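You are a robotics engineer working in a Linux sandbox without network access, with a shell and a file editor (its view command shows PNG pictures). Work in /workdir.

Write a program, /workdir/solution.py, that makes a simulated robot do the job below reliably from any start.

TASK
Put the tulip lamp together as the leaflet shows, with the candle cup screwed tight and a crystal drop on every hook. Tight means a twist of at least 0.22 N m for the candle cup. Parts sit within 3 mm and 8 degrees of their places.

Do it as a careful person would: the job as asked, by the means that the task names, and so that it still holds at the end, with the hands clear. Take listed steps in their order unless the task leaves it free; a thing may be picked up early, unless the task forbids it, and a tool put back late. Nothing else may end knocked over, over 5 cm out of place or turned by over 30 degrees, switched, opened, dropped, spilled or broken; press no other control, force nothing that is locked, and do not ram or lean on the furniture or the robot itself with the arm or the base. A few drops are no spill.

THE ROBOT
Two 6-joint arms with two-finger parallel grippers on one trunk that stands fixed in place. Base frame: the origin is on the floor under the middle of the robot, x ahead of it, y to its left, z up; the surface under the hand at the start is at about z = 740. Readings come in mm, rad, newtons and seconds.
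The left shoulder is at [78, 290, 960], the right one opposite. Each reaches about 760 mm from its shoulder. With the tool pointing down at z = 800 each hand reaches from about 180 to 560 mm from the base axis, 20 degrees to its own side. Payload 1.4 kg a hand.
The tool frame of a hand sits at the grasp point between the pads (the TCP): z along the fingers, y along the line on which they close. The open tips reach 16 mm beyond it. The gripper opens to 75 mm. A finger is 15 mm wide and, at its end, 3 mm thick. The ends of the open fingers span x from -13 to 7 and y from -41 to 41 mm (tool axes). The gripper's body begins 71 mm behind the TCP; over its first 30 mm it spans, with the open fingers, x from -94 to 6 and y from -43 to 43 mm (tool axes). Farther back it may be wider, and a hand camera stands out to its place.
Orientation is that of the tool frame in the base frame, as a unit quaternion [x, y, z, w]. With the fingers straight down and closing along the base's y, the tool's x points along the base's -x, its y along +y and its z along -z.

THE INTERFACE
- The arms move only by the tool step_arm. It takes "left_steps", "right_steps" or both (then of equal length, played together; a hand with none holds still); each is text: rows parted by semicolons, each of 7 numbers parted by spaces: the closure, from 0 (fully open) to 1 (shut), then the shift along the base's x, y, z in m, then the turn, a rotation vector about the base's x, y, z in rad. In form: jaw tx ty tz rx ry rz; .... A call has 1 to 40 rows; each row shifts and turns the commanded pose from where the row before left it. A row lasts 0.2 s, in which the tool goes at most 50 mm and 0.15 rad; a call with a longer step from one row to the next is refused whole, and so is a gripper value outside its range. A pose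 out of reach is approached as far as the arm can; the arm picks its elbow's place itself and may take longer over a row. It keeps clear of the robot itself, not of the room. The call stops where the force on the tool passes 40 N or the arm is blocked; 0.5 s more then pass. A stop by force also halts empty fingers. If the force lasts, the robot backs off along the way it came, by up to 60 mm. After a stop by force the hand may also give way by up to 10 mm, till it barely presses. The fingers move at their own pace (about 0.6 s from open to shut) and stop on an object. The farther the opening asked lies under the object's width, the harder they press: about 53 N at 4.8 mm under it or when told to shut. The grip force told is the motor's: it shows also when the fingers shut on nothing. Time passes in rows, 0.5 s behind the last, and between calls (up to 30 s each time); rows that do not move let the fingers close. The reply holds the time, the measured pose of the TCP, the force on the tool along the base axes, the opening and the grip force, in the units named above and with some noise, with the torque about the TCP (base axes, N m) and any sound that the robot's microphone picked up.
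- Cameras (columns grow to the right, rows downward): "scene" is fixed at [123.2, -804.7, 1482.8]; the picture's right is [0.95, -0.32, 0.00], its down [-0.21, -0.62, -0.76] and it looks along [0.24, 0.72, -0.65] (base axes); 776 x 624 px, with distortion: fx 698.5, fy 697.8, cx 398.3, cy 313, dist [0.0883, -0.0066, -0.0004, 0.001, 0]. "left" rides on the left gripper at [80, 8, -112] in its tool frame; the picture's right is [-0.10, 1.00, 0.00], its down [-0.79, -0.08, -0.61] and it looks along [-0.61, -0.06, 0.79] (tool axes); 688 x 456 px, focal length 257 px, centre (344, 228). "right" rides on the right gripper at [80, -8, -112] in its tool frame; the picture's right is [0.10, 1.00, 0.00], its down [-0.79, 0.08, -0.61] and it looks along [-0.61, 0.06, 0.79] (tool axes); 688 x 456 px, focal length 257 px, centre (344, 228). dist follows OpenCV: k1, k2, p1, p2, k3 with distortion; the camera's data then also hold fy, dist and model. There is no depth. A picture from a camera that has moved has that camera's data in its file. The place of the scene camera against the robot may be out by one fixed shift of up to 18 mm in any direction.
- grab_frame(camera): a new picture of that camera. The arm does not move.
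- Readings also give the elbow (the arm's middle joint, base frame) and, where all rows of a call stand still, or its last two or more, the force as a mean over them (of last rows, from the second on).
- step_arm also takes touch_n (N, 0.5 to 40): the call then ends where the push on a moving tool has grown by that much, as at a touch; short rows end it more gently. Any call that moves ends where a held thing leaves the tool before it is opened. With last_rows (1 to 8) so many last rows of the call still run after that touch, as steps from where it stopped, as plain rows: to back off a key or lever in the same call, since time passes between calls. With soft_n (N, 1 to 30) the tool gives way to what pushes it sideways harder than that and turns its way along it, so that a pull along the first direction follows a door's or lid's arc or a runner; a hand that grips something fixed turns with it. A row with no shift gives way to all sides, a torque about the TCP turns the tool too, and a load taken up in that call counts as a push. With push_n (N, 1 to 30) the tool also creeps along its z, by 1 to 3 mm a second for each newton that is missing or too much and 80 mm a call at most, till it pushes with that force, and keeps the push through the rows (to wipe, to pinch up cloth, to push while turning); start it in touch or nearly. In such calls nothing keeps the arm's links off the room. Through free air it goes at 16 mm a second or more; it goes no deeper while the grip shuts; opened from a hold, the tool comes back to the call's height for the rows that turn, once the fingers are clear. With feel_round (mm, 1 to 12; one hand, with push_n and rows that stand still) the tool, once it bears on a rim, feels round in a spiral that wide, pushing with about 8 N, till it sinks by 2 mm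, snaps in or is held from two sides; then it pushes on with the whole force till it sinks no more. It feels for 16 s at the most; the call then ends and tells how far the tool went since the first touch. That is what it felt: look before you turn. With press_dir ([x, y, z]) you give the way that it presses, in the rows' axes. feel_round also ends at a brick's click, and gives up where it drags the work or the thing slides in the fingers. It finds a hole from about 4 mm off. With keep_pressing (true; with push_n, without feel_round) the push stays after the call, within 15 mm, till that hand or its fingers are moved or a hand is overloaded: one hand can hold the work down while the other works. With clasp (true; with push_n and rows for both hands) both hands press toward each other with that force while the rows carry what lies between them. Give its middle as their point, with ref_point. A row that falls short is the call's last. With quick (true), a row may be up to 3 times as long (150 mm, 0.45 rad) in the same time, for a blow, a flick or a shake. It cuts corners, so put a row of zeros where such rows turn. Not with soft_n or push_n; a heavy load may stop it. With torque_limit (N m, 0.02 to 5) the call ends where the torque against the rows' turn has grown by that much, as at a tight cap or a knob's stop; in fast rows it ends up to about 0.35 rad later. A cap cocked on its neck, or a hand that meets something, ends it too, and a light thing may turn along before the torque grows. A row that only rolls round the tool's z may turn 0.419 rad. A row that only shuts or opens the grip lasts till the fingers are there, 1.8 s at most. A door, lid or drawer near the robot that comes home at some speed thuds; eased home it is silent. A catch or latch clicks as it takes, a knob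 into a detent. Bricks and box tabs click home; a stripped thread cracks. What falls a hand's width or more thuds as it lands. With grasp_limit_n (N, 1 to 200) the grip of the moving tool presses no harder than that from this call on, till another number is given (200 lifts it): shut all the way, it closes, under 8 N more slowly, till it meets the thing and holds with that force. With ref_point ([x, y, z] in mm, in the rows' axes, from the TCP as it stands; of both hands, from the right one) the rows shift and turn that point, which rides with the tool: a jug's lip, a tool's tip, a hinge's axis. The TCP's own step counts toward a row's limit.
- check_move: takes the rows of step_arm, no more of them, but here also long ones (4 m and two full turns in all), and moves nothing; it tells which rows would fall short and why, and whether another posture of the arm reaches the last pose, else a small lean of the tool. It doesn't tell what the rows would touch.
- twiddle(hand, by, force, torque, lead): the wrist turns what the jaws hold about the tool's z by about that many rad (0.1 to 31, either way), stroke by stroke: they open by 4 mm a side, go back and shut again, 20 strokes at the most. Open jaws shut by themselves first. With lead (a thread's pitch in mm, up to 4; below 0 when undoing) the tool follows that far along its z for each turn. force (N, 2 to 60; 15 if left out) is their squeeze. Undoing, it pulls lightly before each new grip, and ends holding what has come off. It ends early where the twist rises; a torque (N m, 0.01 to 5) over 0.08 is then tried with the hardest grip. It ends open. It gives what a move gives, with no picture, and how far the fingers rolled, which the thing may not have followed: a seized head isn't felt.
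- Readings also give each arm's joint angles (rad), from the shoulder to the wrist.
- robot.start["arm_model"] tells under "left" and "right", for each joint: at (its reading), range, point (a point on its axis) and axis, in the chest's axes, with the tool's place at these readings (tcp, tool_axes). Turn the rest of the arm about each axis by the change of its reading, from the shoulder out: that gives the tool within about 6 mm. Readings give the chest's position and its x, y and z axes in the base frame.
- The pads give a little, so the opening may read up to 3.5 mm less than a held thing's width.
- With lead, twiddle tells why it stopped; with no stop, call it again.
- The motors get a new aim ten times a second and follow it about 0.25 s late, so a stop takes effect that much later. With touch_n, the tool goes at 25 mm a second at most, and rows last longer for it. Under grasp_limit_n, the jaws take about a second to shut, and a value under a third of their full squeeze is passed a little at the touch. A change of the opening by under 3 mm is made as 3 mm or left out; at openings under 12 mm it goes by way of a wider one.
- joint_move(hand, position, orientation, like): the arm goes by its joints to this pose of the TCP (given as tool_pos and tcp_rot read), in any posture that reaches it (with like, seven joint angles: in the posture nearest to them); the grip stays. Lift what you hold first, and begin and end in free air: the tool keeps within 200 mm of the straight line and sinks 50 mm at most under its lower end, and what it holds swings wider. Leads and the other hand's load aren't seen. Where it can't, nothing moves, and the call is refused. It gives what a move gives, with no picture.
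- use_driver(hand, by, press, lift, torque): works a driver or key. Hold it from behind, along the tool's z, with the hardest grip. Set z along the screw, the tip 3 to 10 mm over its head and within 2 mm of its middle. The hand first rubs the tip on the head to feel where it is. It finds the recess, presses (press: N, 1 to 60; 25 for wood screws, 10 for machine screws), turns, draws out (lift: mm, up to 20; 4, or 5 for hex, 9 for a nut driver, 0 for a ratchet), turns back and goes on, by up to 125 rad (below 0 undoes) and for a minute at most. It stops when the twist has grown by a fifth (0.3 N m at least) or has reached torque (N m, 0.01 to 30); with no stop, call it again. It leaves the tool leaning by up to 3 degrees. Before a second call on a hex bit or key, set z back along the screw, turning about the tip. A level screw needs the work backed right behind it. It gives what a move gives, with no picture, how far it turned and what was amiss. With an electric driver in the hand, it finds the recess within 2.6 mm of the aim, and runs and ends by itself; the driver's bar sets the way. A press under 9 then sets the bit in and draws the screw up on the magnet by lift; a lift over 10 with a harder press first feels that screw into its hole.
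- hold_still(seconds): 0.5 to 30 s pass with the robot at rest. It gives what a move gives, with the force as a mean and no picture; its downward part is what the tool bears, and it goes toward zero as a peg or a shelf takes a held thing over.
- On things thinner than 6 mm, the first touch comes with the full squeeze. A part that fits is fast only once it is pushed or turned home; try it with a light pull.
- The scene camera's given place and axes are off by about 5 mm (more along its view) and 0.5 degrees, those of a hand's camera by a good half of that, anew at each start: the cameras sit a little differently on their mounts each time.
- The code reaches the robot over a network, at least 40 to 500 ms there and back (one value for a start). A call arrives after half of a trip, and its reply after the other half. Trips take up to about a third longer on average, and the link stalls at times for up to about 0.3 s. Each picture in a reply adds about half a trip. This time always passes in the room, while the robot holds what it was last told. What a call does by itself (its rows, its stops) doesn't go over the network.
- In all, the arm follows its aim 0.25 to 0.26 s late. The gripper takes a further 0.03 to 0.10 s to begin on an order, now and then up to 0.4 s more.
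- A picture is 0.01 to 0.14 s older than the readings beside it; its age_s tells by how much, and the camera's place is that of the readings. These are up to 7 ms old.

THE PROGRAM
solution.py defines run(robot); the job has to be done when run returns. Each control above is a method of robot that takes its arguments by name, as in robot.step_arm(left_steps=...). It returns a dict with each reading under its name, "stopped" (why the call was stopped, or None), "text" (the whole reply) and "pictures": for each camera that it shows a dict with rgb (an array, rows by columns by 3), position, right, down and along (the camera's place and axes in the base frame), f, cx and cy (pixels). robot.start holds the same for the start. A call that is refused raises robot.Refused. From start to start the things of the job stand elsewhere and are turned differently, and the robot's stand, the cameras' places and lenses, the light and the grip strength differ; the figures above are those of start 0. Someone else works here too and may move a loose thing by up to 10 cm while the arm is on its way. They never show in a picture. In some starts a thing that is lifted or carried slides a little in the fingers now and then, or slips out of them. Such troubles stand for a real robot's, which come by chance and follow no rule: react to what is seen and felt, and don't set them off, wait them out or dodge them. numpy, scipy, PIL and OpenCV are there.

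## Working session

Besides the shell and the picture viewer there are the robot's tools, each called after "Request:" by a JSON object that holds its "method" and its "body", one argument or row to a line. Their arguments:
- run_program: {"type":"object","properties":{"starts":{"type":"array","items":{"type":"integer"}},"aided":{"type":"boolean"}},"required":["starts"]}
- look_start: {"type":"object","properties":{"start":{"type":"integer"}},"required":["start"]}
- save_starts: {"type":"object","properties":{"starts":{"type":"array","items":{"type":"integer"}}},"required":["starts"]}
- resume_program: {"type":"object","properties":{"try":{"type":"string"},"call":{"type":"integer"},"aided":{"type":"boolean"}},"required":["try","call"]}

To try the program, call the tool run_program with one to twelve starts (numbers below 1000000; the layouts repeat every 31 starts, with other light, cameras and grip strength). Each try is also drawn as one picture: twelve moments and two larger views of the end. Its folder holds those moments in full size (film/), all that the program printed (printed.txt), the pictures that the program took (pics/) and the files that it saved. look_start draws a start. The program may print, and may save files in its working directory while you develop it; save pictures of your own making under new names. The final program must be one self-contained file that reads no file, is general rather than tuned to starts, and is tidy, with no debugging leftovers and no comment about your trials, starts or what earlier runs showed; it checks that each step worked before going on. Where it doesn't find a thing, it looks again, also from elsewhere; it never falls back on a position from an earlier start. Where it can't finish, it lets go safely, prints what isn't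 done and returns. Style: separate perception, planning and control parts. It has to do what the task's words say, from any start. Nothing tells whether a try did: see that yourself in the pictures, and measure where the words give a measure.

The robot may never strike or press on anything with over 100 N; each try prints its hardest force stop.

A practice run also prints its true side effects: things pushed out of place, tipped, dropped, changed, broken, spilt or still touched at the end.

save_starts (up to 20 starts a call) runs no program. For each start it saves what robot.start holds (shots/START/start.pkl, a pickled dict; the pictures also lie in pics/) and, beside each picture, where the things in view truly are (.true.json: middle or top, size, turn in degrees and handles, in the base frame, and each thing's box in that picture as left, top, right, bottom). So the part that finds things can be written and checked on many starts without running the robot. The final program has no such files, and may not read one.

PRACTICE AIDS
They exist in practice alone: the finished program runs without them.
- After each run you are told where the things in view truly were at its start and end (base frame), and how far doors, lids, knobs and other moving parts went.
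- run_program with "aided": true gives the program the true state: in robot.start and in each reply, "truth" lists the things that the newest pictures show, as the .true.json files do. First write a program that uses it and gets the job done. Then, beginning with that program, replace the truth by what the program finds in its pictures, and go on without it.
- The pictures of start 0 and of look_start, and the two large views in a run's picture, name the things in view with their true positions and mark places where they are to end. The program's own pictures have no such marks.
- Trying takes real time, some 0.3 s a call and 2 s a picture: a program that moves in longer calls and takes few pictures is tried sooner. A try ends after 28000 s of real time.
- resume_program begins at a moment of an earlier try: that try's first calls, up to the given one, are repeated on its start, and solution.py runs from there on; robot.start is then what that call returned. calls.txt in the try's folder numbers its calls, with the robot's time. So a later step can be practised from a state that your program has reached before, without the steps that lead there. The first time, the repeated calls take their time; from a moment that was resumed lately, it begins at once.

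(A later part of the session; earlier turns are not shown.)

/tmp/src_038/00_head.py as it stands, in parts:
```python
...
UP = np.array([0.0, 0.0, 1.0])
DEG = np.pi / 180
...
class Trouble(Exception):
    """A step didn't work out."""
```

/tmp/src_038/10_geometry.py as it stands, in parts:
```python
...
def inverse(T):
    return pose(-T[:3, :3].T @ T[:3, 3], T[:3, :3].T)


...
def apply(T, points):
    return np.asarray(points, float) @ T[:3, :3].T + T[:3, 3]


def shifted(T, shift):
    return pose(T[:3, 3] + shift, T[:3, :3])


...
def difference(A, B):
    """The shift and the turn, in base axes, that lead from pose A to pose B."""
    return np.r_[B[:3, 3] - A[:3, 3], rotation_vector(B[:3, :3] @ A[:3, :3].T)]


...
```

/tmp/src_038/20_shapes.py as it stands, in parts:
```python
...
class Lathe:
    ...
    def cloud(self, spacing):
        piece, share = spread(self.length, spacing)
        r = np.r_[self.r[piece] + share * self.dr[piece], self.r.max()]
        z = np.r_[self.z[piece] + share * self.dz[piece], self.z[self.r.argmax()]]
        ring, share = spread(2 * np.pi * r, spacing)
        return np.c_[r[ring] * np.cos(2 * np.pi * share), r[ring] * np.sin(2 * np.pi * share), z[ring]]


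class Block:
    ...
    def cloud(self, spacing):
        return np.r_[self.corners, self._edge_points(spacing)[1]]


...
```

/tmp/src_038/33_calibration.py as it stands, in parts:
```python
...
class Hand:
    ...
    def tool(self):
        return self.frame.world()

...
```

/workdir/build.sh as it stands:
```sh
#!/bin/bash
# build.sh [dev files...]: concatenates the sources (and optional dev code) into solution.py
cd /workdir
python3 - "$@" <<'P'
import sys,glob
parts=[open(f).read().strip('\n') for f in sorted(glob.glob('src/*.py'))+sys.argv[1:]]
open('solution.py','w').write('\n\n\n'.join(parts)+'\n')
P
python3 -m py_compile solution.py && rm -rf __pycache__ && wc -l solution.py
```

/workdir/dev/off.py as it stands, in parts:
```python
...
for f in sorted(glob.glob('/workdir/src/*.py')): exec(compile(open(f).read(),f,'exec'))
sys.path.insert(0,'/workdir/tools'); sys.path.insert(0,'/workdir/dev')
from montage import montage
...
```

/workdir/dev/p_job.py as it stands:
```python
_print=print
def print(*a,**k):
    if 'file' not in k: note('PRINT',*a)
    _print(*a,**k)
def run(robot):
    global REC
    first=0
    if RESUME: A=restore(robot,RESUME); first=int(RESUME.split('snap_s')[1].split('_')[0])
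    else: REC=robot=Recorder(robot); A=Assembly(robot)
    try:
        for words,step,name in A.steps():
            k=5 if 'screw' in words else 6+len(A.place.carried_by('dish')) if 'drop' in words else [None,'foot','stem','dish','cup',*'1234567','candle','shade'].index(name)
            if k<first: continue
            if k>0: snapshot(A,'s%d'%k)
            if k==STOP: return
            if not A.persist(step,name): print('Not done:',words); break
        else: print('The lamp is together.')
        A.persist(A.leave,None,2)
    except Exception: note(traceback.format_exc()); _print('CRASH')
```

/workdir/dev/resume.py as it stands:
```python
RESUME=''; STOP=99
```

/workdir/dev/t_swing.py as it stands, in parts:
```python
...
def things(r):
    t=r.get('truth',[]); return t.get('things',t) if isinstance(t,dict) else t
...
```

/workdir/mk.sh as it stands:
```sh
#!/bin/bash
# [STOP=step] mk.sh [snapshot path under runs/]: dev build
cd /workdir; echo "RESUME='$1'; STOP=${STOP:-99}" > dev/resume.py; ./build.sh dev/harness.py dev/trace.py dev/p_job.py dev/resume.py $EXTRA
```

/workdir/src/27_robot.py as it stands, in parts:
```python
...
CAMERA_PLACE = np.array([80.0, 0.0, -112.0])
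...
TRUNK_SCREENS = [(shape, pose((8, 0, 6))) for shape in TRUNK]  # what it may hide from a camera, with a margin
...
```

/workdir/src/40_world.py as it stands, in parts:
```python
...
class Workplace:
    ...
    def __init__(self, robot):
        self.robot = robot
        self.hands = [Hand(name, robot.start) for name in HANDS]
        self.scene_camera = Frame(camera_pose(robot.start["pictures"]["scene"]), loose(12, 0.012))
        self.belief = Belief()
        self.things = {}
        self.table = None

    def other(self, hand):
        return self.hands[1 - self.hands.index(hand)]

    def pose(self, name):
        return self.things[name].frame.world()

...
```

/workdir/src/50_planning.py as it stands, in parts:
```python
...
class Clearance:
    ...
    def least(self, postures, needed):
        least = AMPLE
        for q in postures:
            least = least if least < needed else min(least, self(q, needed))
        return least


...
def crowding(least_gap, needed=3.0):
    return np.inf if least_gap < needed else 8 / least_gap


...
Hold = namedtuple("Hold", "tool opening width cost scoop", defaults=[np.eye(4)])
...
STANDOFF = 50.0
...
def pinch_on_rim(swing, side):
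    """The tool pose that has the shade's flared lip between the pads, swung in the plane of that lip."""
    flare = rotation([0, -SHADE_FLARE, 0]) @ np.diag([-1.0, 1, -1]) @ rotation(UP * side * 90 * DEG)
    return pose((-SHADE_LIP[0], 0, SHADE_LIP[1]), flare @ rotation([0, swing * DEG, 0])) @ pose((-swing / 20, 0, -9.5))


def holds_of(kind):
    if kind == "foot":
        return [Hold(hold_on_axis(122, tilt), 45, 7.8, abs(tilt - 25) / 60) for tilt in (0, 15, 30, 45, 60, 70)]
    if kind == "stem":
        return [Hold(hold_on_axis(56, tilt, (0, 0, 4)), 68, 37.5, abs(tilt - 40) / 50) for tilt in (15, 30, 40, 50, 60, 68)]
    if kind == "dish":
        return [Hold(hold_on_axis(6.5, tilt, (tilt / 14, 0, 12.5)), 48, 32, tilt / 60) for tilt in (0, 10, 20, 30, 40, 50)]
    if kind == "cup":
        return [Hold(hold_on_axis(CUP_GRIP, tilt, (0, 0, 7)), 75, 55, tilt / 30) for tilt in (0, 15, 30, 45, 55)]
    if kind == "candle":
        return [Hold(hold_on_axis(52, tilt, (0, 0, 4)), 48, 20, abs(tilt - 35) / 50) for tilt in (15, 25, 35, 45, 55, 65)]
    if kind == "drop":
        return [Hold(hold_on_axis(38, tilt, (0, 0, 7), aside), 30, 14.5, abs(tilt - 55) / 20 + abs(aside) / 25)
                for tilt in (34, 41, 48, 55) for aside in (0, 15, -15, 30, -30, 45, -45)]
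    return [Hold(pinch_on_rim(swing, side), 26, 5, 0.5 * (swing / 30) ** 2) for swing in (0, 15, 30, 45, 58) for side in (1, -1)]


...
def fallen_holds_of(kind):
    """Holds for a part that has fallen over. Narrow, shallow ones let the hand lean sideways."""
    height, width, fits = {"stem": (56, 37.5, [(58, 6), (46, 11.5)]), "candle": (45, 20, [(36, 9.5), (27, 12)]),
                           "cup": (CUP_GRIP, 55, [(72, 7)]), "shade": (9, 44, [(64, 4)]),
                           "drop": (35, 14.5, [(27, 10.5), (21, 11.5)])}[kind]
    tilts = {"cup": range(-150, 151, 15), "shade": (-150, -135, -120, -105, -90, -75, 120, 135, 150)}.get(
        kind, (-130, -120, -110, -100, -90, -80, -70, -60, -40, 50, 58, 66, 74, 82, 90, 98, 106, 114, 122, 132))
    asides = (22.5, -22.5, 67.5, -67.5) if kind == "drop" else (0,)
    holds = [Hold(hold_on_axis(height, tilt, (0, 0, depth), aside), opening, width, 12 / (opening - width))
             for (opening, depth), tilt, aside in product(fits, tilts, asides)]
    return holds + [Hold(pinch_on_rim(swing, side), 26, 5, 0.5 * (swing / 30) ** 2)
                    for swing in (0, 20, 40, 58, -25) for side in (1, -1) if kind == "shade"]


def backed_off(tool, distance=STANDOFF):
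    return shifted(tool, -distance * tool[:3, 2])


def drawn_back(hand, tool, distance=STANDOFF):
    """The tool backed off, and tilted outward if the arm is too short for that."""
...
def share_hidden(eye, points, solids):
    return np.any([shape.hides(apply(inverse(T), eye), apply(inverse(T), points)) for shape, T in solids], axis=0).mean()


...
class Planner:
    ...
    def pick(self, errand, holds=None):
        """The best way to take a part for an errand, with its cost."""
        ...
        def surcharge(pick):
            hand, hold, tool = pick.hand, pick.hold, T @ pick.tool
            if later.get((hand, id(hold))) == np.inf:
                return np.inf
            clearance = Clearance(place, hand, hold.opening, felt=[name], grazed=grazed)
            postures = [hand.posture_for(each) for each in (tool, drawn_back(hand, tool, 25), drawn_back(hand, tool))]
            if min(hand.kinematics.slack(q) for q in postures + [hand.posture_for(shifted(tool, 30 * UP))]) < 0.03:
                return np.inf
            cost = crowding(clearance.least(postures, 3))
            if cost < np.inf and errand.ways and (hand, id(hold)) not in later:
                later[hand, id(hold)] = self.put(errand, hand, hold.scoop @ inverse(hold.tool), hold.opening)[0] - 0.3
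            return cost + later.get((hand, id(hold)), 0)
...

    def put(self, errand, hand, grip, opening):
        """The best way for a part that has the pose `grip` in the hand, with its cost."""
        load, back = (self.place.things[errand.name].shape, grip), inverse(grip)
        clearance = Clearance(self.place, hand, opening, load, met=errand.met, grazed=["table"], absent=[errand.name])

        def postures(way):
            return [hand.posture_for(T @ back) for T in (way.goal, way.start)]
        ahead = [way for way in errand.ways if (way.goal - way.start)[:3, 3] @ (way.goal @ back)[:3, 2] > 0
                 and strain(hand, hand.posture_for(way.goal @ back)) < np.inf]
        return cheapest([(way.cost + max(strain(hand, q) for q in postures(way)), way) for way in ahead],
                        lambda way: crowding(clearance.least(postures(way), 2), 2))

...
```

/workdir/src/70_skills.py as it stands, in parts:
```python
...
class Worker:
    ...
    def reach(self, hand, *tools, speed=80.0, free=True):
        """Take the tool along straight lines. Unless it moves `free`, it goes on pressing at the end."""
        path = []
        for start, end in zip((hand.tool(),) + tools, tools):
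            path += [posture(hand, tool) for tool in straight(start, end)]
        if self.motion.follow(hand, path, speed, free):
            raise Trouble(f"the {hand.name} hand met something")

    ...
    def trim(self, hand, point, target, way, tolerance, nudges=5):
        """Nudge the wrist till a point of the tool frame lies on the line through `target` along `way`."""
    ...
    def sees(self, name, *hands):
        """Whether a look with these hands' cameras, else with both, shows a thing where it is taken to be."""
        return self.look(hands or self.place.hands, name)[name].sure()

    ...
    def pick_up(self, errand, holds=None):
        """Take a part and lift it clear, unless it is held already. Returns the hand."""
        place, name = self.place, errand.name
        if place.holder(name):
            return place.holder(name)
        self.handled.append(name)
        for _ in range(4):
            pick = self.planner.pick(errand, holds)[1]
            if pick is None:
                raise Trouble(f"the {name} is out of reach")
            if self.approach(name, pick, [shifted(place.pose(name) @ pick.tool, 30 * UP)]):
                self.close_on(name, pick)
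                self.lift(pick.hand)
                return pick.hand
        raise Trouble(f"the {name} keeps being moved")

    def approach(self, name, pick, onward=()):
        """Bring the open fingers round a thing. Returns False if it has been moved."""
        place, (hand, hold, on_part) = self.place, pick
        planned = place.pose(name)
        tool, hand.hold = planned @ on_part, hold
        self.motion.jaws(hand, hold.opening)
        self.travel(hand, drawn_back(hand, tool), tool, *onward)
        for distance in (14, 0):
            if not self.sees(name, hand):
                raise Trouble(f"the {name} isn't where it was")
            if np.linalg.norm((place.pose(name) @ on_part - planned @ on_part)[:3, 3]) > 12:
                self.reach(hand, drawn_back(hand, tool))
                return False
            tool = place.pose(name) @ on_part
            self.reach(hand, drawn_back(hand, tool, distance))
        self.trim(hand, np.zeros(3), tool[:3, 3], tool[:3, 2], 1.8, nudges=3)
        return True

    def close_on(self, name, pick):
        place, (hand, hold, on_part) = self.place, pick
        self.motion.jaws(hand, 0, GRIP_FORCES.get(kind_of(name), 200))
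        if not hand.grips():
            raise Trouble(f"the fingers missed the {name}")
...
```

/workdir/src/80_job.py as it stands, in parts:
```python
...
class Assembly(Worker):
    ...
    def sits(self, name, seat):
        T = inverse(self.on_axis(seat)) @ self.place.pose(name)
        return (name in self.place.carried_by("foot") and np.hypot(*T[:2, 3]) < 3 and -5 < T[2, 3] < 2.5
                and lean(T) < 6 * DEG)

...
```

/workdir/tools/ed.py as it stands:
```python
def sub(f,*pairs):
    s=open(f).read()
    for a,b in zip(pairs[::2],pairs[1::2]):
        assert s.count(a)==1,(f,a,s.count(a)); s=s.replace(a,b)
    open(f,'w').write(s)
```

```bash
cd /workdir && cat tools/ed.py; cat > /tmp/e.py <<'E'
import sys; sys.path.insert(0,'/workdir/tools')
from ed import sub
sub('src/50_planning.py',
'''    return [Hold(pinch_on_rim(swing, side), 26, 5, 0.5 * (swing / 30) ** 2) for swing in (0, 15, 30, 45, 58) for side in (1, -1)]
''','''    return rim_holds()
''',
'''def holds_of(kind):
''','''def rim_holds():
    """Pinches of the shade's lip. Swung any farther, the broad back of the inner finger would ride on the rim."""
    return [Hold(pinch_on_rim(swing, side), 26, 5, 0.5 * (swing / 30) ** 2) for swing in (0, 15, 30, -25) for side in (1, -1)]


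def holds_of(kind):
''',
'''    return holds + [Hold(pinch_on_rim(swing, side), 26, 5, 0.5 * (swing / 30) ** 2)
                    for swing in (0, 20, 40, 58, -25) for side in (1, -1) if kind == "shade"]
''','''    return holds + rim_holds() * (kind == "shade")
''',
'''            cost = crowding(clearance.least(postures, 3))
            if cost < np.inf and errand.ways''','''            cost = crowding(clearance.least(postures, 3)) + self.drawbacks(name, hand, tool)
            if cost < np.inf and errand.ways''',
'''    def put(self, errand, hand, grip, opening):
''','''    def drawbacks(self, name, hand, tool):
        """The cost of the trunk hiding a part from the hand that nears it, and of like approaches having failed."""
        points = apply(self.place.pose(name), self.place.things[name].shape.cloud[::7])
        hidden = max(share_hidden(apply(backed_off(tool, way), CAMERA_PLACE), points, TRUNK_SCREENS[:1]) for way in (0, STANDOFF))
        failures = [difference(tool, failed) for whose, failed in self.place.failed_approaches if whose is hand]
        return 6 * hidden + 2.5 * sum(np.linalg.norm(d[:3]) < 25 and np.linalg.norm(d[3:]) < 25 * DEG for d in failures)

    def put(self, errand, hand, grip, opening):
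''')
sub('src/40_world.py','''        self.table = None

    def other''','''        self.table = None
        self.failed_approaches = []     # hands and poses at which they got no hold

    def other''')
sub('src/70_skills.py','''            if self.approach(name, pick, [shifted(place.pose(name) @ pick.tool, 30 * UP)]):
                self.close_on(name, pick)
''','''            tool = place.pose(name) @ pick.tool
            place.failed_approaches.append((pick.hand, tool))
            if self.approach(name, pick, [shifted(tool, 30 * UP)]):
                self.close_on(name, pick)
                place.failed_approaches.pop()
''',
'''        for distance in (14, 0):
            if not self.sees(name, hand):''','''        for distance in (14, 0, 14, 0):
            if not self.sees(name, hand):''',
'''            self.reach(hand, drawn_back(hand, tool, distance))
        self.trim(hand, np.zeros(3), tool[:3, 3], tool[:3, 2], 1.8, nudges=3)
        return True
''','''            self.reach(hand, drawn_back(hand, tool, distance))
            if distance == 0:
                self.trim(hand, np.zeros(3), tool[:3, 3], tool[:3, 2], 1.8, nudges=3)
                miss = apply(inverse(tool), hand.tool()[:3, 3])
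                if np.hypot(*miss[:2]) < 5 and miss[2] > -4.5:
                    return True
        raise Trouble(f"the fingers don't get round the {name}")
''')
sub('src/80_job.py','-5 < T[2, 3] < 2.5','-5 < T[2, 3] < 3.5')
E
python3 /tmp/e.py; cat dev/trace.py | head -90; cat tools/dry; sed -n 1,80p dev/dry.py
```

```text
def sub(f,*pairs):
    s=open(f).read()
    for a,b in zip(pairs[::2],pairs[1::2]):
        assert s.count(a)==1,(f,a,s.count(a)); s=s.replace(a,b)
    open(f,'w').write(s)
# ---- tracing (dev only) ----
import traceback
_depth=[0]
def _fmt(x):
    if isinstance(x,Hand): return x.name[0].upper()
    if isinstance(x,np.ndarray) and x.shape==(4,4): return 'T%s'%x[:3,3].round(1)
    if isinstance(x,np.ndarray): return str((x*1000).round(0) if x.shape==(6,) and np.abs(x).max()<0.05 else x.round(2)) if x.size<8 else 'arr'
    if isinstance(x,Pick): return 'Pick(%s,tilt%.0f,az%.0f)'%(x.hand.name,180-lean(x.tool)/DEG,heading(x.hold.tool[:,2])/DEG)
    if isinstance(x,Hold): return 'Hold'
    if isinstance(x,Errand): return x.name
    if isinstance(x,Way): return 'Way%.1f'%x.cost
    if isinstance(x,float): return '%.2f'%x
    if isinstance(x,(list,tuple)): return '[..%d]'%len(x)
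    return '' if callable(x) else str(x)[:60]
def _trace(cls,name,after=None):
    f=getattr(cls,name)
    def g(self,*a,**k):
        if after is None: note(' '*_depth[0]+name,*[_fmt(x) for x in a])
        _depth[0]+=1
        try: r=f(self,*a,**k)
        except Trouble as e: note(' '*_depth[0]+'!!',name,e); raise
        finally: _depth[0]-=1
        if after: note(' '*_depth[0]+name,after(self,r,*a,**k))
        return r
    setattr(cls,name,g)
def _rel(W,name):
    T=inverse(W.pose('foot'))@W.pose(name); d=W.pose(name)[:3,3]-W.pose('foot')[:3,3]
    if 'drop' in name:
        e=apply(inverse(W.pose('dish'))@W.pose(name),EYE_HEIGHT*UP); r=np.hypot(*e[:2]); c=apply(W.pose(name),37*UP)-W.pose('foot')[:3,3]
        return '%s eye r%.1f side%.1f z%.1f lean%.1f c%s z%.1f'%(name,r,r*wrap(heading(e),np.pi/3),e[2],lean(T)/DEG,c[:2],d[2])
    return '%s%s lean%.1f'%(name,d.round(1),lean(T)/DEG)
_TN={'lamp foot':'foot','lamp stem':'stem','drip dish':'dish','crystal drop':'drop','stub candle':'candle','tulip shade':'shade','candle cup':'cup'}
def _truth(W,name):
    t=REC.truth or []; t=t.get('things',t) if isinstance(t,dict) else t
    F=[x for x in t if x['name']=='lamp foot']; P=[x for x in t if _TN.get(x['name'])==kind_of(name)]
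    if not F or not P: return ''
    p=min(P,key=lambda x:np.linalg.norm(np.array(x['centre'])-apply(W.pose(name),W.things[name].shape.middle)))
    return ' TRUE c%s z%s t%s ft%s'%(np.array(p['centre'][:2])-F[0]['centre'][:2],p['foot_top_z'][0]-740,p['tilt'],F[0]['tilt'])
def _look(self,r,hands,wanted):
    W=self.place; held=[h.held.name for h in W.hands if h.held]
    s=''.join(_fmt(h) for h in hands)+' '+' '.join('%s%s:%d/%d'%(k[:2],k[5:] if 'drop' in k else '',100*v.share(),v.total) for k,v in r.items() if v.total>9 and (k in held or v.share()<0.33 or v.total>150 or k=='hooks'))
    if 'foot' not in W.things or 'dish' not in W.things: return s
    for n in held or (W.carried_by('foot')[-1:] if not W.carried_by('dish') or 'candle' in W.carried_by('foot') else [])+W.carried_by('dish')[-1:]: s+=' | '+_rel(W,n)+_truth(W,n)
    return s
def _follow(self,r,hand,path,*a,**k):
    d=difference(hand.kinematics.forward(hand.q),hand.kinematics.forward(path[-1])); D=self.drives[hand]
    return '%s miss%s q%s bias%s load%s F%s %s'%(_fmt(hand),d[:3].round(1),((path[-1]-hand.q)*1000).round().astype(int),(D.bias*1000).round().astype(int),(D.load_torques(hand.q)*100).round().astype(int)[1:5],np.round(self.reply[hand.name+'_wrist_force']).astype(int),r or '')
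for _n in ('survey','pick_up','approach','let_go','make_handy','set_down','watch','park','seek','put_aside','back_out','views_from'): _trace(Worker,_n)
for _n in list(vars(Assembly)):
    if callable(getattr(Assembly,_n)) and _n not in('on_axis','situation','has_entered','swing','grip_cup','look_at_lamp','sits','steps','persist') and not _n.startswith('_') and not isinstance(vars(Assembly)[_n],staticmethod): _trace(Assembly,_n)
_trace(Worker,'look',_look); _trace(Motion,'follow',_follow)
_trace(Motion,'jaws',lambda s,r,h,*a,**k:'%s %s -> %.1f'%(_fmt(h),a,h.opening))
_trace(Worker,'trim',lambda s,r,h,p,t,w,tol,**k:'%s %.2f'%(_fmt(h),np.linalg.norm(np.cross(t-apply(h.tool(),p),w))))
_trace(Motion,'twist',lambda s,r,h:r); _trace(Planner,'turning',lambda s,r,w:r and (r[0].name,'tilt %.0f start %.0f stroke %.0f'%(180-lean(r[1].tool)/DEG,r[2]/DEG,r[3]/DEG)))
def _nudge(self,hand,change,f=Motion.nudge):
    q=hand.q; f(self,hand,change); note(' '*_depth[0]+'nudge',(change*1000).round(1)[3:5],((hand.q-q)*1000).round(1))
Motion.nudge=_nudge
_trace(Workplace,'search',lambda s,r,k,*a,**kw:'%s %s %s'%(k,r,s.pose(k)[:2,3].round() if r else ''))
_trace(Workplace,'relocate',lambda s,r,k,*a,**kw:'%s %s %s'%(k,r,s.pose(k)[:3,3].round()))
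_trace(Workplace,'search_in_hand',lambda s,r,h,v,b:'INHAND %s %s %.2f'%(h.held.name,r,b.share()))
import types
def _mod():
    m=types.ModuleType(__name__); m.__dict__.update(globals()); sys.modules[__name__]=m
def restore(robot,path):
    global REC
    _mod(); A=pickle.load(open('/workdir/runs/'+path,'rb')); REC=Recorder(robot,int(path.split('_')[-1][:-4]))
    A.place.robot=A.motion.robot=REC; A.motion.reply=robot.start; return A
def snapshot(A,tag):
    _mod()
    A.place.robot=A.motion.robot=None; r=A.motion.reply; A.motion.reply=None
    pickle.dump(A,open('snap_%s_%d.pkl'%(tag,REC.n),'wb')); A.place.robot=A.motion.robot=REC; A.motion.reply=r
Drive.push=0.0
def _refine(self,views,*a,f=Workplace.refine,**k):
    r=f(self,views,*a,**k); B=list(self.things.values()); fit=Fit(views,B); fit.match(2); out=[]
    for v in views:
        pts=[(m.body.name,fit.residuals(m)[2].astype(np.float32),(m.strength>0.3)&(np.abs(fit.residuals(m)[0])<1.2)) for m in fit.matches if m.view is v]
        out.append((getattr(v,'call',0),pts,{n:v.project(apply(b.frame.world(),b.shape.middle))[0] for n,b in self.things.items()}))
    pickle.dump(out,_OV); _OV.flush(); return r
_OV=open('overlays.pkl','wb')
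Workplace.refine=_refine
def _view(self,*a,f=Workplace.view,**k):
    v=f(self,*a,**k); v.call=REC.n; return v
Workplace.view=_view
def _restore(robot,path,f=restore):
    A=f(robot,path)
    for n,b in A.place.things.items(): b.shape=SHAPES[kind_of(n)]
    return A
restore=_restore
def _restore2(robot,path,f=restore):
    A=f(robot,path)
#!/bin/bash
# dry layouts...: two processes
cd /workdir; a=(); b=(); k=0; for s in "$@"; do if ((k++%2)); then b+=($s); else a+=($s); fi; done
OMP_NUM_THREADS=1 python3 dev/${T:-t_dry}.py ${a[@]} > /tmp/a.txt 2>&1 & OMP_NUM_THREADS=1 python3 dev/${T:-t_dry}.py ${b[@]} > /tmp/b.txt 2>&1; wait; sort -n -s -k1,1 /tmp/a.txt /tmp/b.txt
"dry runs of the planning: ideal arms, true things"
exec(open('/workdir/dev/off.py').read())
import traceback,os
class FakeRobot:
    def __init__(s,start): s.start=start
    class Refused(Exception): pass
def ideal_place(s,A=None):
    S=pickle.load(open(f'/workdir/shots/{s}/start.pkl','rb')); A=(A or Assembly)(FakeRobot(S)); W=A.place
    cache=f'/workdir/dev/cache_{s}.pkl'; T=truth_of(s); D={k:t for k,t in T if k!='drop'}
    if not os.path.exists(cache):
        V=[W.view(h,S['pictures'][h.name]) for h in W.hands]+[W.view(None,S['pictures']['scene'])]
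        W.table=TableTop(V)
        for k,t in D.items(): W.stand(k,t)
        for k in ('leaflet','block'):
            if k not in D and W.search(k,V): D[k]=W.pose(k)
        pickle.dump((W.table.sides,D),open(cache,'wb'))
    sides,D=pickle.load(open(cache,'rb')); W.table=TableTop.__new__(TableTop); W.things={}
    near=min(min(apply(t,SHAPES[k].cloud)[:,0].min() for k,t in D.items())-15,400)
    W.table.sides=np.array([[-1,0,max(near,170)],[1,0,-near-700],[0,1,-600],[0,-1,-600]],float)
    if 'leaflet' not in D or np.linalg.norm(D['leaflet'][:2,3]-(D['rack'][0,3]+290,-330))>220: D['leaflet']=upright(max(D['rack'][0,3],D['foot'][0,3]-60 if D['foot'][1,3]<-150 else 0)+260,-330,0)
    for k,t in D.items(): W.stand(k,t)
    W.enter_drops(); return A
def put_q(hand,q):
    hand.q=np.array(q); hand.frame.parent=Frame(np.eye(4),hand.PLAY,ToolFrame(hand.calibration,hand.q))
LOG=[]
def why(C,q):
    out=[]
    for k,sol in enumerate(arm_solids(C.hand,q,C.opening,C.load)):
        sp=C.felt if k==0 else C.met if k==6 else (); p='finger palm stalk wrist fore upper load'.split()[k]
        if k not in (0,6) or 'table' not in C.grazed or height_over_table(sol)<-2: out.append((height_over_table(sol),p,'table'))
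        out+=[(gap(sol,o,ARM_GUARD),p,'arm%d'%(j%6)) for j,o in enumerate(C.other_arm)]+[(gap(sol,o),p,n) for n,o in C.things.items() if n not in sp]+[(gap(sol,(t,np.eye(4)),TRUNK_GUARD),p,'trunk%d'%j) for j,t in enumerate(TRUNK) if k not in(4,5)]
    return '%.0f,%s,%s'%min(out)
class FakeMotion:
    def __init__(s,A): s.A=A; s.robot=A.place.robot; s.t=0; s.n=0; s.k=0
    def follow(s,hand,path,speed=200.,free=True,**k):
        W=s.A.place; s.n+=1; s.t+=len(timed(hand.kinematics,[hand.q]+list(path),speed))*.2+1.2
        if speed<140:
            near=[n for n,b in W.things.items() if b is not hand.held and gap((finger_shape(round(hand.opening)),hand.tool_at(path[-1])),(b.shape,b.frame.world()))<12 or gap((finger_shape(round(hand.opening)),hand.tool()),(b.shape,b.frame.world()))<12]
            C=Clearance(W,hand,hand.opening,None,felt=near,grazed=['table','rack'],other_arm=present_solids(W.other(hand))); g=min(C(q) for q in path[::2]+path[-1:])
            if g<1.5: LOG.append('!%s:%s'%(traceback.extract_stack()[-3].name[:5],why(C,min(path[::2]+path[-1:],key=C))))
        put_q(hand,path[-1])
    def jaws(s,hand,opening,force=200): hand.opening=opening; s.t+=1.5
    def twist(s,hand): s.k+=1; return 0.05 if s.k<4 else 1.0
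    def __getattr__(s,n): return lambda *a,**k:None
class Sure(dict):
    def __missing__(s,k): return Support(100,100)
Hand.grips=lambda h:(setattr(h,'opening',h.hold.width),True)[1]
class Dry(Assembly):
    def look(s,*h,**k): return Sure()
    def trim(s,*a,**k): return True
    def release_cup(s,hand,by):
        s.motion.jaws(hand,hand.hold.opening); s.place.stand('foot',s.place.pose('foot')@upright(0,0,by,0)); return 0
    def close_on(s,name,pick):
        z=np.array(pick.hold.tool)
        LOG.append('%s:%s%.0f%s'%(name[:2],pick.hand.name[0].upper(),180-lean(z)/DEG,('/%.0f'%(heading(z[:,2])/DEG) if 'drop' in name else '')+('*' if pick.hold.cost>=2 and 'drop' not in name else '')))
        return super().close_on(name,pick)
    def carry(s,errand,hand):
        w=super().carry(errand,hand)
        if w.cost: LOG[-1]+='+%.1f'%w.cost
        return w
    def turn_lamp(s,a):
        if a: LOG.append('T%.0f'%(a/DEG))
        super().turn_lamp(a)
    def get_round_cup(s,a):
        r=super().get_round_cup(a)
        if r[2]<a-.2 or a>3.3: LOG.append('(%s%.0f %.0f)'%(r[0].name[0].upper(),180-lean(r[0].hold.tool)/DEG,r[2]/DEG))
        return r
def dry(s,shake=None):
    A=ideal_place(s,Dry); A.motion=FakeMotion(A); LOG.clear(); t=time.process_time(); W=A.place
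    for h in W.hands: h.opening=0; put_q(h,posture_at(h,SURVEY[-1]))
    try:
        for words,f,name in list_from(A.steps()):
            if shake: shake(A,words,name)
            f()
            if name=='foot': LOG.append('@%d,%d %.0fc'%(*W.pose('foot')[:2,3],time.process_time()-t))
        A.leave()
    except Trouble as e: LOG.append('FAIL '+str(e))
    except Exception: LOG.append(traceback.format_exc()[-400:].replace('\n',' '))
    print(s,' '.join(LOG).replace('dr:R55/0','D').replace('dr:R55/-0','D'),'%.0fs %.0fc'%(A.motion.t,time.process_time()-t),flush=True); return A
def list_from(g):
```

```bash
cd /workdir; time tools/dry 30 5 19 23
```

```text
5 fo:L60 @484,-120 18c st:L50 di:R40 cu:L45 (R15 190) D D D T180 D D T60 (R0 40) dr:R55/15 ca:L55 sh:L50* sh:R34 597s 153c
19 fo:R30 @395,119 91c st:R60 di:L30 !withd:1,finger,arm0 cu:L0 (L0 210) dr:R48/0 T90 D D T120 D D T120 D ca:L35 sh:L50* sh:L34 595s 243c
23 fo:R30 @455,-75 30c st:L40 di:R20 cu:R55 (R15 200) dr:R48/15+0.3 dr:R48/0 T120 D D T120 D D ca:L45 sh:R28 547s 235c
30 fo:R30 @394,150 61c st:R50 di:L20 cu:L0 (L0 210) D T90 D D T120 D D T120 D ca:L35 sh:L50* sh:L34 593s 208c
real	7m34.273s
user	13m58.925s
sys	0m0.116s
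```

```bash
cd /workdir && ./mk.sh
```

```text
2942 solution.py
```

Request:
{"method": "run_program", "body": {
  "starts": [178,185,155,167,168,162,160,174,163,179],
  "aided": true
}}

```text
start 178: the program ran to its end; ended at 447 s after 204 calls; force stops 0; side effects: none; picture: runs/042_start178/film.png
truly, at the start (base frame, mm): lamp foot middle [419.0, -108.0, 816.0], turned 91.0 degrees; lamp stem middle [303.0, -118.0, 790.0], turned 118.0 degrees; drip dish middle [376.0, 60.0, 747.0], turned 83.0 degrees; crystal drop middle [386.0, -245.0, 782.0], turned 8.0 degrees; crystal drop middle [396.0, -314.0, 782.0], turned 8.0 degrees; crystal drop middle [405.0, -384.0, 782.0], turned 8.0 degrees; crystal drop middle [456.0, -236.0, 782.0], turned 8.0 degrees; crystal drop middle [465.0, -305.0, 782.0], turned 8.0 degrees; crystal drop middle [475.0, -374.0, 782.0], turned 8.0 degrees; stub candle middle [221.0, -116.0, 780.0], turned 167.0 degrees; tulip shade middle [538.0, 163.0, 801.0], turned -33.0 degrees; candle cup middle [216.0, 216.0, 760.0], turned 1.0 degrees; prism rack middle [430.0, -310.0, 754.0], turned -82.0 degrees; leaflet middle [644.0, -379.0, 873.0], turned -91.0 degrees; candle block middle [360.0, 290.0, 752.0], turned -90.0 degrees
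truly, at the end (base frame, mm): lamp foot middle [425.0, 183.0, 816.0], turned 100.0 degrees; lamp stem middle [426.0, 183.0, 820.0], turned -172.0 degrees; drip dish middle [425.0, 182.0, 877.0], turned 84.0 degrees; crystal drop middle [386.0, -245.0, 782.0], turned 8.0 degrees; crystal drop middle [396.0, -314.0, 782.0], turned 8.0 degrees; crystal drop middle [405.0, -384.0, 782.0], turned 8.0 degrees; crystal drop middle [456.0, -236.0, 782.0], turned 8.0 degrees; crystal drop middle [465.0, -305.0, 782.0], turned 8.0 degrees; crystal drop middle [475.0, -374.0, 782.0], turned 8.0 degrees; stub candle middle [221.0, -116.0, 780.0], turned 167.0 degrees; tulip shade middle [538.0, 163.0, 801.0], turned -33.0 degrees; candle cup middle [216.0, 216.0, 760.0], turned 1.0 degrees; candle block middle [360.0, 290.0, 752.0], turned -90.0 degrees; prism rack middle [430.0, -310.0, 754.0], turned -82.0 degrees; leaflet middle [644.0, -379.0, 873.0], turned -91.0 degrees
Trouble: the foot slipped out
Trouble: the cup isn't where it was
Trouble: the cup isn't where it was
Trouble: the cup isn't where it was
Trouble: the cup isn't where it was
Trouble: the cup isn't where it was
Trouble: the cup isn't where it was
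Not done: put the cup on

start 185: the program ran to its end; ended at 1285 s after 582 calls; force stops 0; side effects: none; picture: runs/042_start185/film.png
truly, at the start (base frame, mm): lamp foot middle [517.0, -156.0, 816.0], turned -15.0 degrees; lamp stem middle [681.0, -142.0, 790.0], turned 169.0 degrees; drip dish middle [483.0, 30.0, 747.0], turned -146.0 degrees; crystal drop middle [383.0, -400.0, 782.0], turned 36.0 degrees; crystal drop middle [425.0, -457.0, 782.0], turned 36.0 degrees; crystal drop middle [466.0, -514.0, 782.0], turned 36.0 degrees; crystal drop middle [440.0, -359.0, 782.0], turned 36.0 degrees; crystal drop middle [481.0, -416.0, 782.0], turned 36.0 degrees; crystal drop middle [523.0, -472.0, 782.0], turned 36.0 degrees; stub candle middle [580.0, 188.0, 780.0], turned -62.0 degrees; tulip shade middle [725.0, -48.0, 801.0], turned -176.0 degrees; candle cup middle [353.0, -110.0, 760.0], turned -87.0 degrees; prism rack middle [453.0, -436.0, 754.0], turned -54.0 degrees; candle block middle [510.0, 190.0, 752.0], turned -90.0 degrees
truly, at the end (base frame, mm): lamp foot middle [393.0, 167.0, 816.0], turned -90.0 degrees; lamp stem middle [392.0, 167.0, 820.0], turned 97.0 degrees; drip dish middle [392.0, 167.0, 877.0], turned 97.0 degrees; crystal drop middle [446.0, 144.0, 839.0], turned 158.0 degrees; crystal drop middle [438.0, 202.0, 839.0], turned -141.0 degrees; crystal drop middle [339.0, 189.0, 839.0], turned -22.0 degrees; crystal drop middle [385.0, 224.0, 839.0], turned -82.0 degrees; crystal drop middle [346.0, 132.0, 839.0], turned 38.0 degrees; crystal drop middle [400.0, 109.0, 839.0], turned 97.0 degrees; stub candle middle [392.0, 167.0, 943.0], turned -54.0 degrees; tulip shade middle [393.0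, 168.0, 964.0], turned 163.0 degrees; candle cup middle [393.0, 167.0, 900.0], turned -18.0 degrees; prism rack middle [453.0, -436.0, 754.0], turned -54.0 degrees; candle block middle [510.0, 190.0, 752.0], turned -90.0 degrees
Trouble: the drop 3 isn't where it was
Trouble: the shade doesn't sit in its place
Trouble: the shade isn't where it was
The lamp is together.

start 155: the program ran to its end; ended at 1024 s after 482 calls; force stops 0; side effects: none; picture: runs/042_start155/film.png
truly, at the start (base frame, mm): lamp foot middle [500.0, 42.0, 816.0], turned -99.0 degrees; lamp stem middle [265.0, 216.0, 790.0], turned 54.0 degrees; drip dish middle [273.0, 32.0, 747.0], turned 25.0 degrees; crystal drop middle [390.0, -151.0, 782.0], turned -19.0 degrees; crystal drop middle [368.0, -218.0, 782.0], turned -19.0 degrees; crystal drop middle [345.0, -284.0, 782.0], turned -19.0 degrees; crystal drop middle [457.0, -174.0, 782.0], turned -19.0 degrees; crystal drop middle [434.0, -240.0, 782.0], turned -19.0 degrees; crystal drop middle [412.0, -306.0, 782.0], turned -19.0 degrees; stub candle middle [252.0, 338.0, 780.0], turned 146.0 degrees; tulip shade middle [543.0, 195.0, 801.0], turned -86.0 degrees; candle cup middle [420.0, 181.0, 760.0], turned -102.0 degrees; prism rack middle [401.0, -229.0, 754.0], turned -109.0 degrees; candle block middle [360.0, 340.0, 752.0], turned -90.0 degrees; leaflet middle [639.0, -342.0, 873.0], turned -91.0 degrees
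truly, at the end (base frame, mm): lamp foot middle [447.0, 64.0, 816.0], turned 27.0 degrees; lamp stem middle [446.0, 65.0, 820.0], turned 108.0 degrees; drip dish middle [447.0, 64.0, 877.0], turned 161.0 degrees; crystal drop middle [502.0, 45.0, 839.0], turned 162.0 degrees; crystal drop middle [436.0, 121.0, 839.0], turned -76.0 degrees; crystal drop middle [491.0, 102.0, 839.0], turned -137.0 degrees; crystal drop middle [459.0, 7.0, 839.0], turned 101.0 degrees; crystal drop middle [403.0, 27.0, 839.0], turned 41.0 degrees; crystal drop middle [392.0, 83.0, 839.0], turned -17.0 degrees; stub candle middle [446.0, 64.0, 943.0], turned 14.0 degrees; tulip shade middle [446.0, 64.0, 964.0], turned -100.0 degrees; candle cup middle [447.0, 64.0, 900.0], turned 13.0 degrees; candle block middle [360.0, 340.0, 752.0], turned -90.0 degrees; prism rack middle [401.0, -228.0, 754.0], turned -109.0 degrees; leaflet middle [639.0, -342.0, 873.0], turned -91.0 degrees
The lamp is together.

start 167: the program ran to its end; ended at 1500 s after 911 calls; force stops 0; side effects: ll candle is still touched; picture: runs/042_start167/film.png
truly, at the start (base frame, mm): lamp foot middle [543.0, -15.0, 816.0], turned -105.0 degrees; lamp stem middle [378.0, 201.0, 790.0], turned 13.0 degrees; drip dish middle [361.0, -30.0, 747.0], turned 23.0 degrees; crystal drop middle [385.0, -200.0, 782.0], turned -19.0 degrees; crystal drop middle [362.0, -266.0, 782.0], turned -19.0 degrees; crystal drop middle [339.0, -332.0, 782.0], turned -19.0 degrees; crystal drop middle [451.0, -223.0, 782.0], turned -19.0 degrees; crystal drop middle [428.0, -289.0, 782.0], turned -19.0 degrees; crystal drop middle [405.0, -355.0, 782.0], turned -19.0 degrees; stub candle middle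 [642.0, 12.0, 780.0], turned 172.0 degrees; tulip shade middle [641.0, 184.0, 801.0], turned 107.0 degrees; candle cup middle [368.0, 313.0, 760.0], turned -29.0 degrees; prism rack middle [395.0, -278.0, 754.0], turned -109.0 degrees; candle block middle [460.0, 340.0, 752.0], turned -90.0 degrees
truly, at the end (base frame, mm): lamp foot middle [424.0, 114.0, 816.0], turned -49.0 degrees; lamp stem middle [425.0, 115.0, 820.0], turned 53.0 degrees; drip dish middle [425.0, 115.0, 877.0], turned 52.0 degrees; crystal drop middle [461.0, 160.0, 839.0], turned -127.0 degrees; crystal drop middle [482.0, 106.0, 839.0], turned 175.0 degrees; crystal drop middle [403.0, 168.0, 839.0], turned -62.0 degrees; crystal drop middle [447.0, 61.0, 839.0], turned 111.0 degrees; crystal drop middle [389.0, 69.0, 839.0], turned 52.0 degrees; crystal drop middle [368.0, 122.0, 839.0], turned -7.0 degrees; stub candle middle [437.0, -34.0, 880.0], turned 165.0 degrees; tulip shade middle [641.0, 184.0, 801.0], turned 107.0 degrees; candle cup middle [424.0, 114.0, 900.0], turned -37.0 degrees; prism rack middle [394.0, -277.0, 754.0], turned -109.0 degrees; candle block middle [460.0, 340.0, 752.0], turned -90.0 degrees
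Trouble: the candle doesn't go on
Trouble: the candle doesn't go on
Trouble: the candle doesn't go on
Trouble: the candle doesn't go on
Trouble: the candle doesn't go on
Trouble: there is nowhere to put the candle
Not done: put the candle in
Trouble: there is nowhere to put the candle
Trouble: there is nowhere to put the candle

start 168: the program ran to its end; ended at 393 s after 189 calls; force stops 0; side effects: none; picture: runs/042_start168/film.png
truly, at the start (base frame, mm): lamp foot middle [762.0, -322.0, 816.0], turned -99.0 degrees; lamp stem middle [744.0, -202.0, 790.0], turned -5.0 degrees; drip dish middle [698.0, -21.0, 747.0], turned -21.0 degrees; crystal drop middle [497.0, -250.0, 782.0], turned -2.0 degrees; crystal drop middle [494.0, -320.0, 782.0], turned -2.0 degrees; crystal drop middle [492.0, -390.0, 782.0], turned -2.0 degrees; crystal drop middle [567.0, -252.0, 782.0], turned -2.0 degrees; crystal drop middle [564.0, -322.0, 782.0], turned -2.0 degrees; crystal drop middle [561.0, -392.0, 782.0], turned -2.0 degrees; stub candle middle [531.0, 323.0, 780.0], turned 12.0 degrees; tulip shade middle [536.0, 88.0, 801.0], turned -71.0 degrees; candle cup middle [482.0, -72.0, 760.0], turned 148.0 degrees; prism rack middle [529.0, -321.0, 754.0], turned -92.0 degrees
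truly, at the end (base frame, mm): lamp foot middle [481.0, 227.0, 816.0], turned -54.0 degrees; lamp stem middle [481.0, 227.0, 820.0], turned 53.0 degrees; drip dish middle [601.0, -119.0, 747.0], turned -40.0 degrees; crystal drop middle [497.0, -250.0, 782.0], turned -2.0 degrees; crystal drop middle [494.0, -320.0, 782.0], turned -2.0 degrees; crystal drop middle [492.0, -390.0, 782.0], turned -2.0 degrees; crystal drop middle [567.0, -252.0, 782.0], turned -2.0 degrees; crystal drop middle [564.0, -322.0, 782.0], turned -2.0 degrees; crystal drop middle [561.0, -392.0, 782.0], turned -2.0 degrees; stub candle middle [531.0, 323.0, 780.0], turned 12.0 degrees; tulip shade middle [536.0, 88.0, 801.0], turned -71.0 degrees; candle cup middle [482.0, -72.0, 760.0], turned 148.0 degrees; prism rack middle [529.0, -321.0, 754.0], turned -92.0 degrees; candle block middle [610.0, 290.0, 752.0], turned -90.0 degrees
Trouble: the dish isn't where it was
Trouble: the dish isn't where it was
Trouble: the dish isn't where it was
Trouble: the dish isn't where it was
Trouble: the dish isn't where it was
Trouble: the dish isn't where it was
Not done: put the dish on

start 162: the program ran to its end; ended at 1129 s after 472 calls; force stops 0; side effects: none; picture: runs/042_start162/film.png
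truly, at the start (base frame, mm): lamp foot middle [650.0, -17.0, 816.0], turned -24.0 degrees; lamp stem middle [627.0, 142.0, 790.0], turned 60.0 degrees; drip dish middle [437.0, -23.0, 747.0], turned -48.0 degrees; crystal drop middle [470.0, -192.0, 782.0], turned -15.0 degrees; crystal drop middle [451.0, -259.0, 782.0], turned -15.0 degrees; crystal drop middle [433.0, -327.0, 782.0], turned -15.0 degrees; crystal drop middle [537.0, -210.0, 782.0], turned -15.0 degrees; crystal drop middle [519.0, -278.0, 782.0], turned -15.0 degrees; crystal drop middle [500.0, -345.0, 782.0], turned -15.0 degrees; stub candle middle [565.0, 290.0, 780.0], turned 99.0 degrees; tulip shade middle [336.0, 252.0, 801.0], turned 8.0 degrees; candle cup middle [458.0, 201.0, 760.0], turned 23.0 degrees; candle block middle [460.0, 340.0, 752.0], turned -90.0 degrees; prism rack middle [485.0, -269.0, 754.0], turned -105.0 degrees
truly, at the end (base frame, mm): lamp foot middle [365.0, 141.0, 816.0], turned -120.0 degrees; lamp stem middle [366.0, 141.0, 820.0], turned -81.0 degrees; drip dish middle [365.0, 141.0, 877.0], turned -161.0 degrees; crystal drop middle [376.0, 197.0, 839.0], turned -100.0 degrees; crystal drop middle [420.0, 160.0, 839.0], turned -160.0 degrees; crystal drop middle [409.0, 103.0, 839.0], turned 140.0 degrees; crystal drop middle [355.0, 84.0, 839.0], turned 79.0 degrees; crystal drop middle [311.0, 122.0, 839.0], turned 20.0 degrees; crystal drop middle [322.0, 179.0, 839.0], turned -40.0 degrees; stub candle middle [366.0, 141.0, 943.0], turned 94.0 degrees; tulip shade middle [365.0, 141.0, 964.0], turned 20.0 degrees; candle cup middle [365.0, 141.0, 900.0], turned 81.0 degrees; candle block middle [460.0, 340.0, 752.0], turned -90.0 degrees;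 prism rack middle [485.0, -269.0, 754.0], turned -105.0 degrees
The lamp is together.

start 160: the program ran to its end; ended at 1296 s after 512 calls; force stops 0; side effects: none; picture: runs/042_start160/film.png
truly, at the start (base frame, mm): lamp foot middle [654.0, 14.0, 816.0], turned -11.0 degrees; lamp stem middle [467.0, 322.0, 790.0], turned 135.0 degrees; drip dish middle [491.0, 148.0, 747.0], turned -1.0 degrees; crystal drop middle [473.0, -238.0, 782.0], turned -6.0 degrees; crystal drop middle [465.0, -308.0, 782.0], turned -6.0 degrees; crystal drop middle [457.0, -377.0, 782.0], turned -6.0 degrees; crystal drop middle [542.0, -246.0, 782.0], turned -6.0 degrees; crystal drop middle [535.0, -315.0, 782.0], turned -6.0 degrees; crystal drop middle [527.0, -385.0, 782.0], turned -6.0 degrees; stub candle middle [659.0, 202.0, 780.0], turned 6.0 degrees; tulip shade middle [811.0, 266.0, 801.0], turned 31.0 degrees; candle cup middle [462.0, -10.0, 760.0], turned 3.0 degrees; prism rack middle [500.0, -311.0, 754.0], turned -96.0 degrees
truly, at the end (base frame, mm): lamp foot middle [472.0, -107.0, 816.0], turned 31.0 degrees; lamp stem middle [472.0, -106.0, 820.0], turned 168.0 degrees; drip dish middle [472.0, -106.0, 877.0], turned 29.0 degrees; crystal drop middle [473.0, -48.0, 839.0], turned -89.0 degrees; crystal drop middle [522.0, -136.0, 839.0], turned 151.0 degrees; crystal drop middle [523.0, -77.0, 839.0], turned -148.0 degrees; crystal drop middle [472.0, -164.0, 839.0], turned 90.0 degrees; crystal drop middle [423.0, -76.0, 839.0], turned -31.0 degrees; crystal drop middle [422.0, -134.0, 839.0], turned 29.0 degrees; stub candle middle [472.0, -107.0, 943.0], turned -29.0 degrees; tulip shade middle [473.0, -107.0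, 964.0], turned 31.0 degrees; candle cup middle [472.0, -107.0, 900.0], turned 68.0 degrees; prism rack middle [500.0, -311.0, 754.0], turned -96.0 degrees; candle block middle [560.0, 340.0, 752.0], turned -90.0 degrees
Trouble: the fingers don't get round the drop 6
The lamp is together.

start 174: the program ran to its end; ended at 1188 s after 550 calls; force stops 0; side effects: none; picture: runs/042_start174/film.png
truly, at the start (base frame, mm): lamp foot middle [482.0, -119.0, 816.0], turned -93.0 degrees; lamp stem middle [613.0, -176.0, 790.0], turned 144.0 degrees; drip dish middle [557.0, 56.0, 747.0], turned -174.0 degrees; crystal drop middle [378.0, -309.0, 782.0], turned 28.0 degrees; crystal drop middle [411.0, -370.0, 782.0], turned 28.0 degrees; crystal drop middle [445.0, -432.0, 782.0], turned 28.0 degrees; crystal drop middle [440.0, -275.0, 782.0], turned 28.0 degrees; crystal drop middle [473.0, -337.0, 782.0], turned 28.0 degrees; crystal drop middle [506.0, -399.0, 782.0], turned 28.0 degrees; stub candle middle [622.0, 303.0, 780.0], turned 173.0 degrees; tulip shade middle [751.0, 110.0, 801.0], turned -144.0 degrees; candle cup middle [388.0, 310.0, 760.0], turned -146.0 degrees; prism rack middle [442.0, -354.0, 754.0], turned -62.0 degrees; candle block middle [510.0, 340.0, 752.0], turned -90.0 degrees
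truly, at the end (base frame, mm): lamp foot middle [371.0, 136.0, 816.0], turned -179.0 degrees; lamp stem middle [372.0, 136.0, 820.0], turned 86.0 degrees; drip dish middle [372.0, 136.0, 877.0], turned 134.0 degrees; crystal drop middle [412.0, 94.0, 839.0], turned 135.0 degrees; crystal drop middle [428.0, 150.0, 839.0], turned -165.0 degrees; crystal drop middle [332.0, 178.0, 839.0], turned -45.0 degrees; crystal drop middle [388.0, 191.0, 839.0], turned -105.0 degrees; crystal drop middle [316.0, 122.0, 839.0], turned 15.0 degrees; crystal drop middle [356.0, 80.0, 839.0], turned 73.0 degrees; tulip shade middle [371.0, 137.0, 964.0], turned -167.0 degrees; candle cup middle [371.0, 136.0, 900.0], turned -18.0 degrees; prism rack middle [442.0, -353.0, 754.0], turned -62.0 degrees; candle block middle [510.0, 340.0, 752.0], turned -90.0 degrees
Trouble: the cup slipped out
Trouble: the shade doesn't sit in the hand as it should
The lamp is together.

start 163: the program ran to its end; ended at 991 s after 466 calls; force stops 0; side effects: none; picture: runs/042_start163/film.png
truly, at the start (base frame, mm): lamp foot middle [606.0, -233.0, 816.0], turned 71.0 degrees; lamp stem middle [532.0, 56.0, 790.0], turned -83.0 degrees; drip dish middle [391.0, 52.0, 747.0], turned -91.0 degrees; crystal drop middle [357.0, -318.0, 782.0], turned -10.0 degrees; crystal drop middle [345.0, -387.0, 782.0], turned -10.0 degrees; crystal drop middle [332.0, -455.0, 782.0], turned -10.0 degrees; crystal drop middle [426.0, -330.0, 782.0], turned -10.0 degrees; crystal drop middle [413.0, -399.0, 782.0], turned -10.0 degrees; crystal drop middle [401.0, -468.0, 782.0], turned -10.0 degrees; stub candle middle [488.0, 139.0, 780.0], turned -7.0 degrees; tulip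 shade middle [665.0, 144.0, 801.0], turned -55.0 degrees; candle cup middle [508.0, 342.0, 760.0], turned -180.0 degrees; candle block middle [460.0, 240.0, 752.0], turned -90.0 degrees; prism rack middle [379.0, -393.0, 754.0], turned -100.0 degrees
truly, at the end (base frame, mm): lamp foot middle [326.0, 202.0, 816.0], turned 70.0 degrees; lamp stem middle [326.0, 202.0, 820.0], turned -104.0 degrees; drip dish middle [327.0, 202.0, 877.0], turned -133.0 degrees; crystal drop middle [383.0, 189.0, 839.0], turned 168.0 degrees; crystal drop middle [366.0, 245.0, 839.0], turned -132.0 degrees; crystal drop middle [344.0, 147.0, 839.0], turned 108.0 degrees; crystal drop middle [287.0, 159.0, 839.0], turned 49.0 degrees; crystal drop middle [270.0, 215.0, 839.0], turned -11.0 degrees; stub candle middle [326.0, 202.0, 943.0], turned 42.0 degrees; tulip shade middle [327.0, 201.0, 964.0], turned -53.0 degrees; candle cup middle [326.0, 202.0, 900.0], turned 74.0 degrees; prism rack middle [380.0, -393.0, 754.0], turned -100.0 degrees; candle block middle [460.0, 240.0, 752.0], turned -90.0 degrees
The lamp is together.

start 179: the program ran to its end; ended at 1069 s after 489 calls; force stops 0; side effects: none; picture: runs/042_start179/film.png
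truly, at the start (base frame, mm): lamp foot middle [496.0, 66.0, 816.0], turned -59.0 degrees; lamp stem middle [411.0, 351.0, 790.0], turned -170.0 degrees; drip dish middle [317.0, 138.0, 747.0], turned 101.0 degrees; crystal drop middle [296.0, -200.0, 782.0], turned 20.0 degrees; crystal drop middle [320.0, -266.0, 782.0], turned 20.0 degrees; crystal drop middle [344.0, -332.0, 782.0], turned 20.0 degrees; crystal drop middle [362.0, -176.0, 782.0], turned 20.0 degrees; crystal drop middle [386.0, -242.0, 782.0], turned 20.0 degrees; crystal drop middle [410.0, -308.0, 782.0], turned 20.0 degrees; stub candle middle [262.0, 352.0, 780.0], turned 133.0 degrees; tulip shade middle [535.0, 333.0, 801.0], turned 174.0 degrees; candle cup middle [289.0, 287.0, 760.0], turned 11.0 degrees; prism rack middle [353.0, -254.0, 754.0], turned -70.0 degrees; candle block middle [410.0, 440.0, 752.0], turned -90.0 degrees
truly, at the end (base frame, mm): lamp foot middle [410.0, -8.0, 816.0], turned -43.0 degrees; lamp stem middle [410.0, -7.0, 820.0], turned 158.0 degrees; drip dish middle [411.0, -8.0, 877.0], turned 108.0 degrees; crystal drop middle [449.0, 35.0, 839.0], turned -132.0 degrees; crystal drop middle [467.0, -20.0, 839.0], turned 169.0 degrees; crystal drop middle [428.0, -63.0, 839.0], turned 109.0 degrees; crystal drop middle [393.0, 47.0, 839.0], turned -71.0 degrees; crystal drop middle [354.0, 4.0, 839.0], turned -11.0 degrees; crystal drop middle [372.0, -51.0, 839.0], turned 48.0 degrees; tulip shade middle [411.0, -8.0, 964.0], turned 132.0 degrees; candle cup middle [410.0, -8.0, 900.0], turned 38.0 degrees; candle block middle [410.0, 440.0, 752.0], turned -90.0 degrees; prism rack middle [353.0, -254.0, 754.0], turned -70.0 degrees
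The lamp is together.
```

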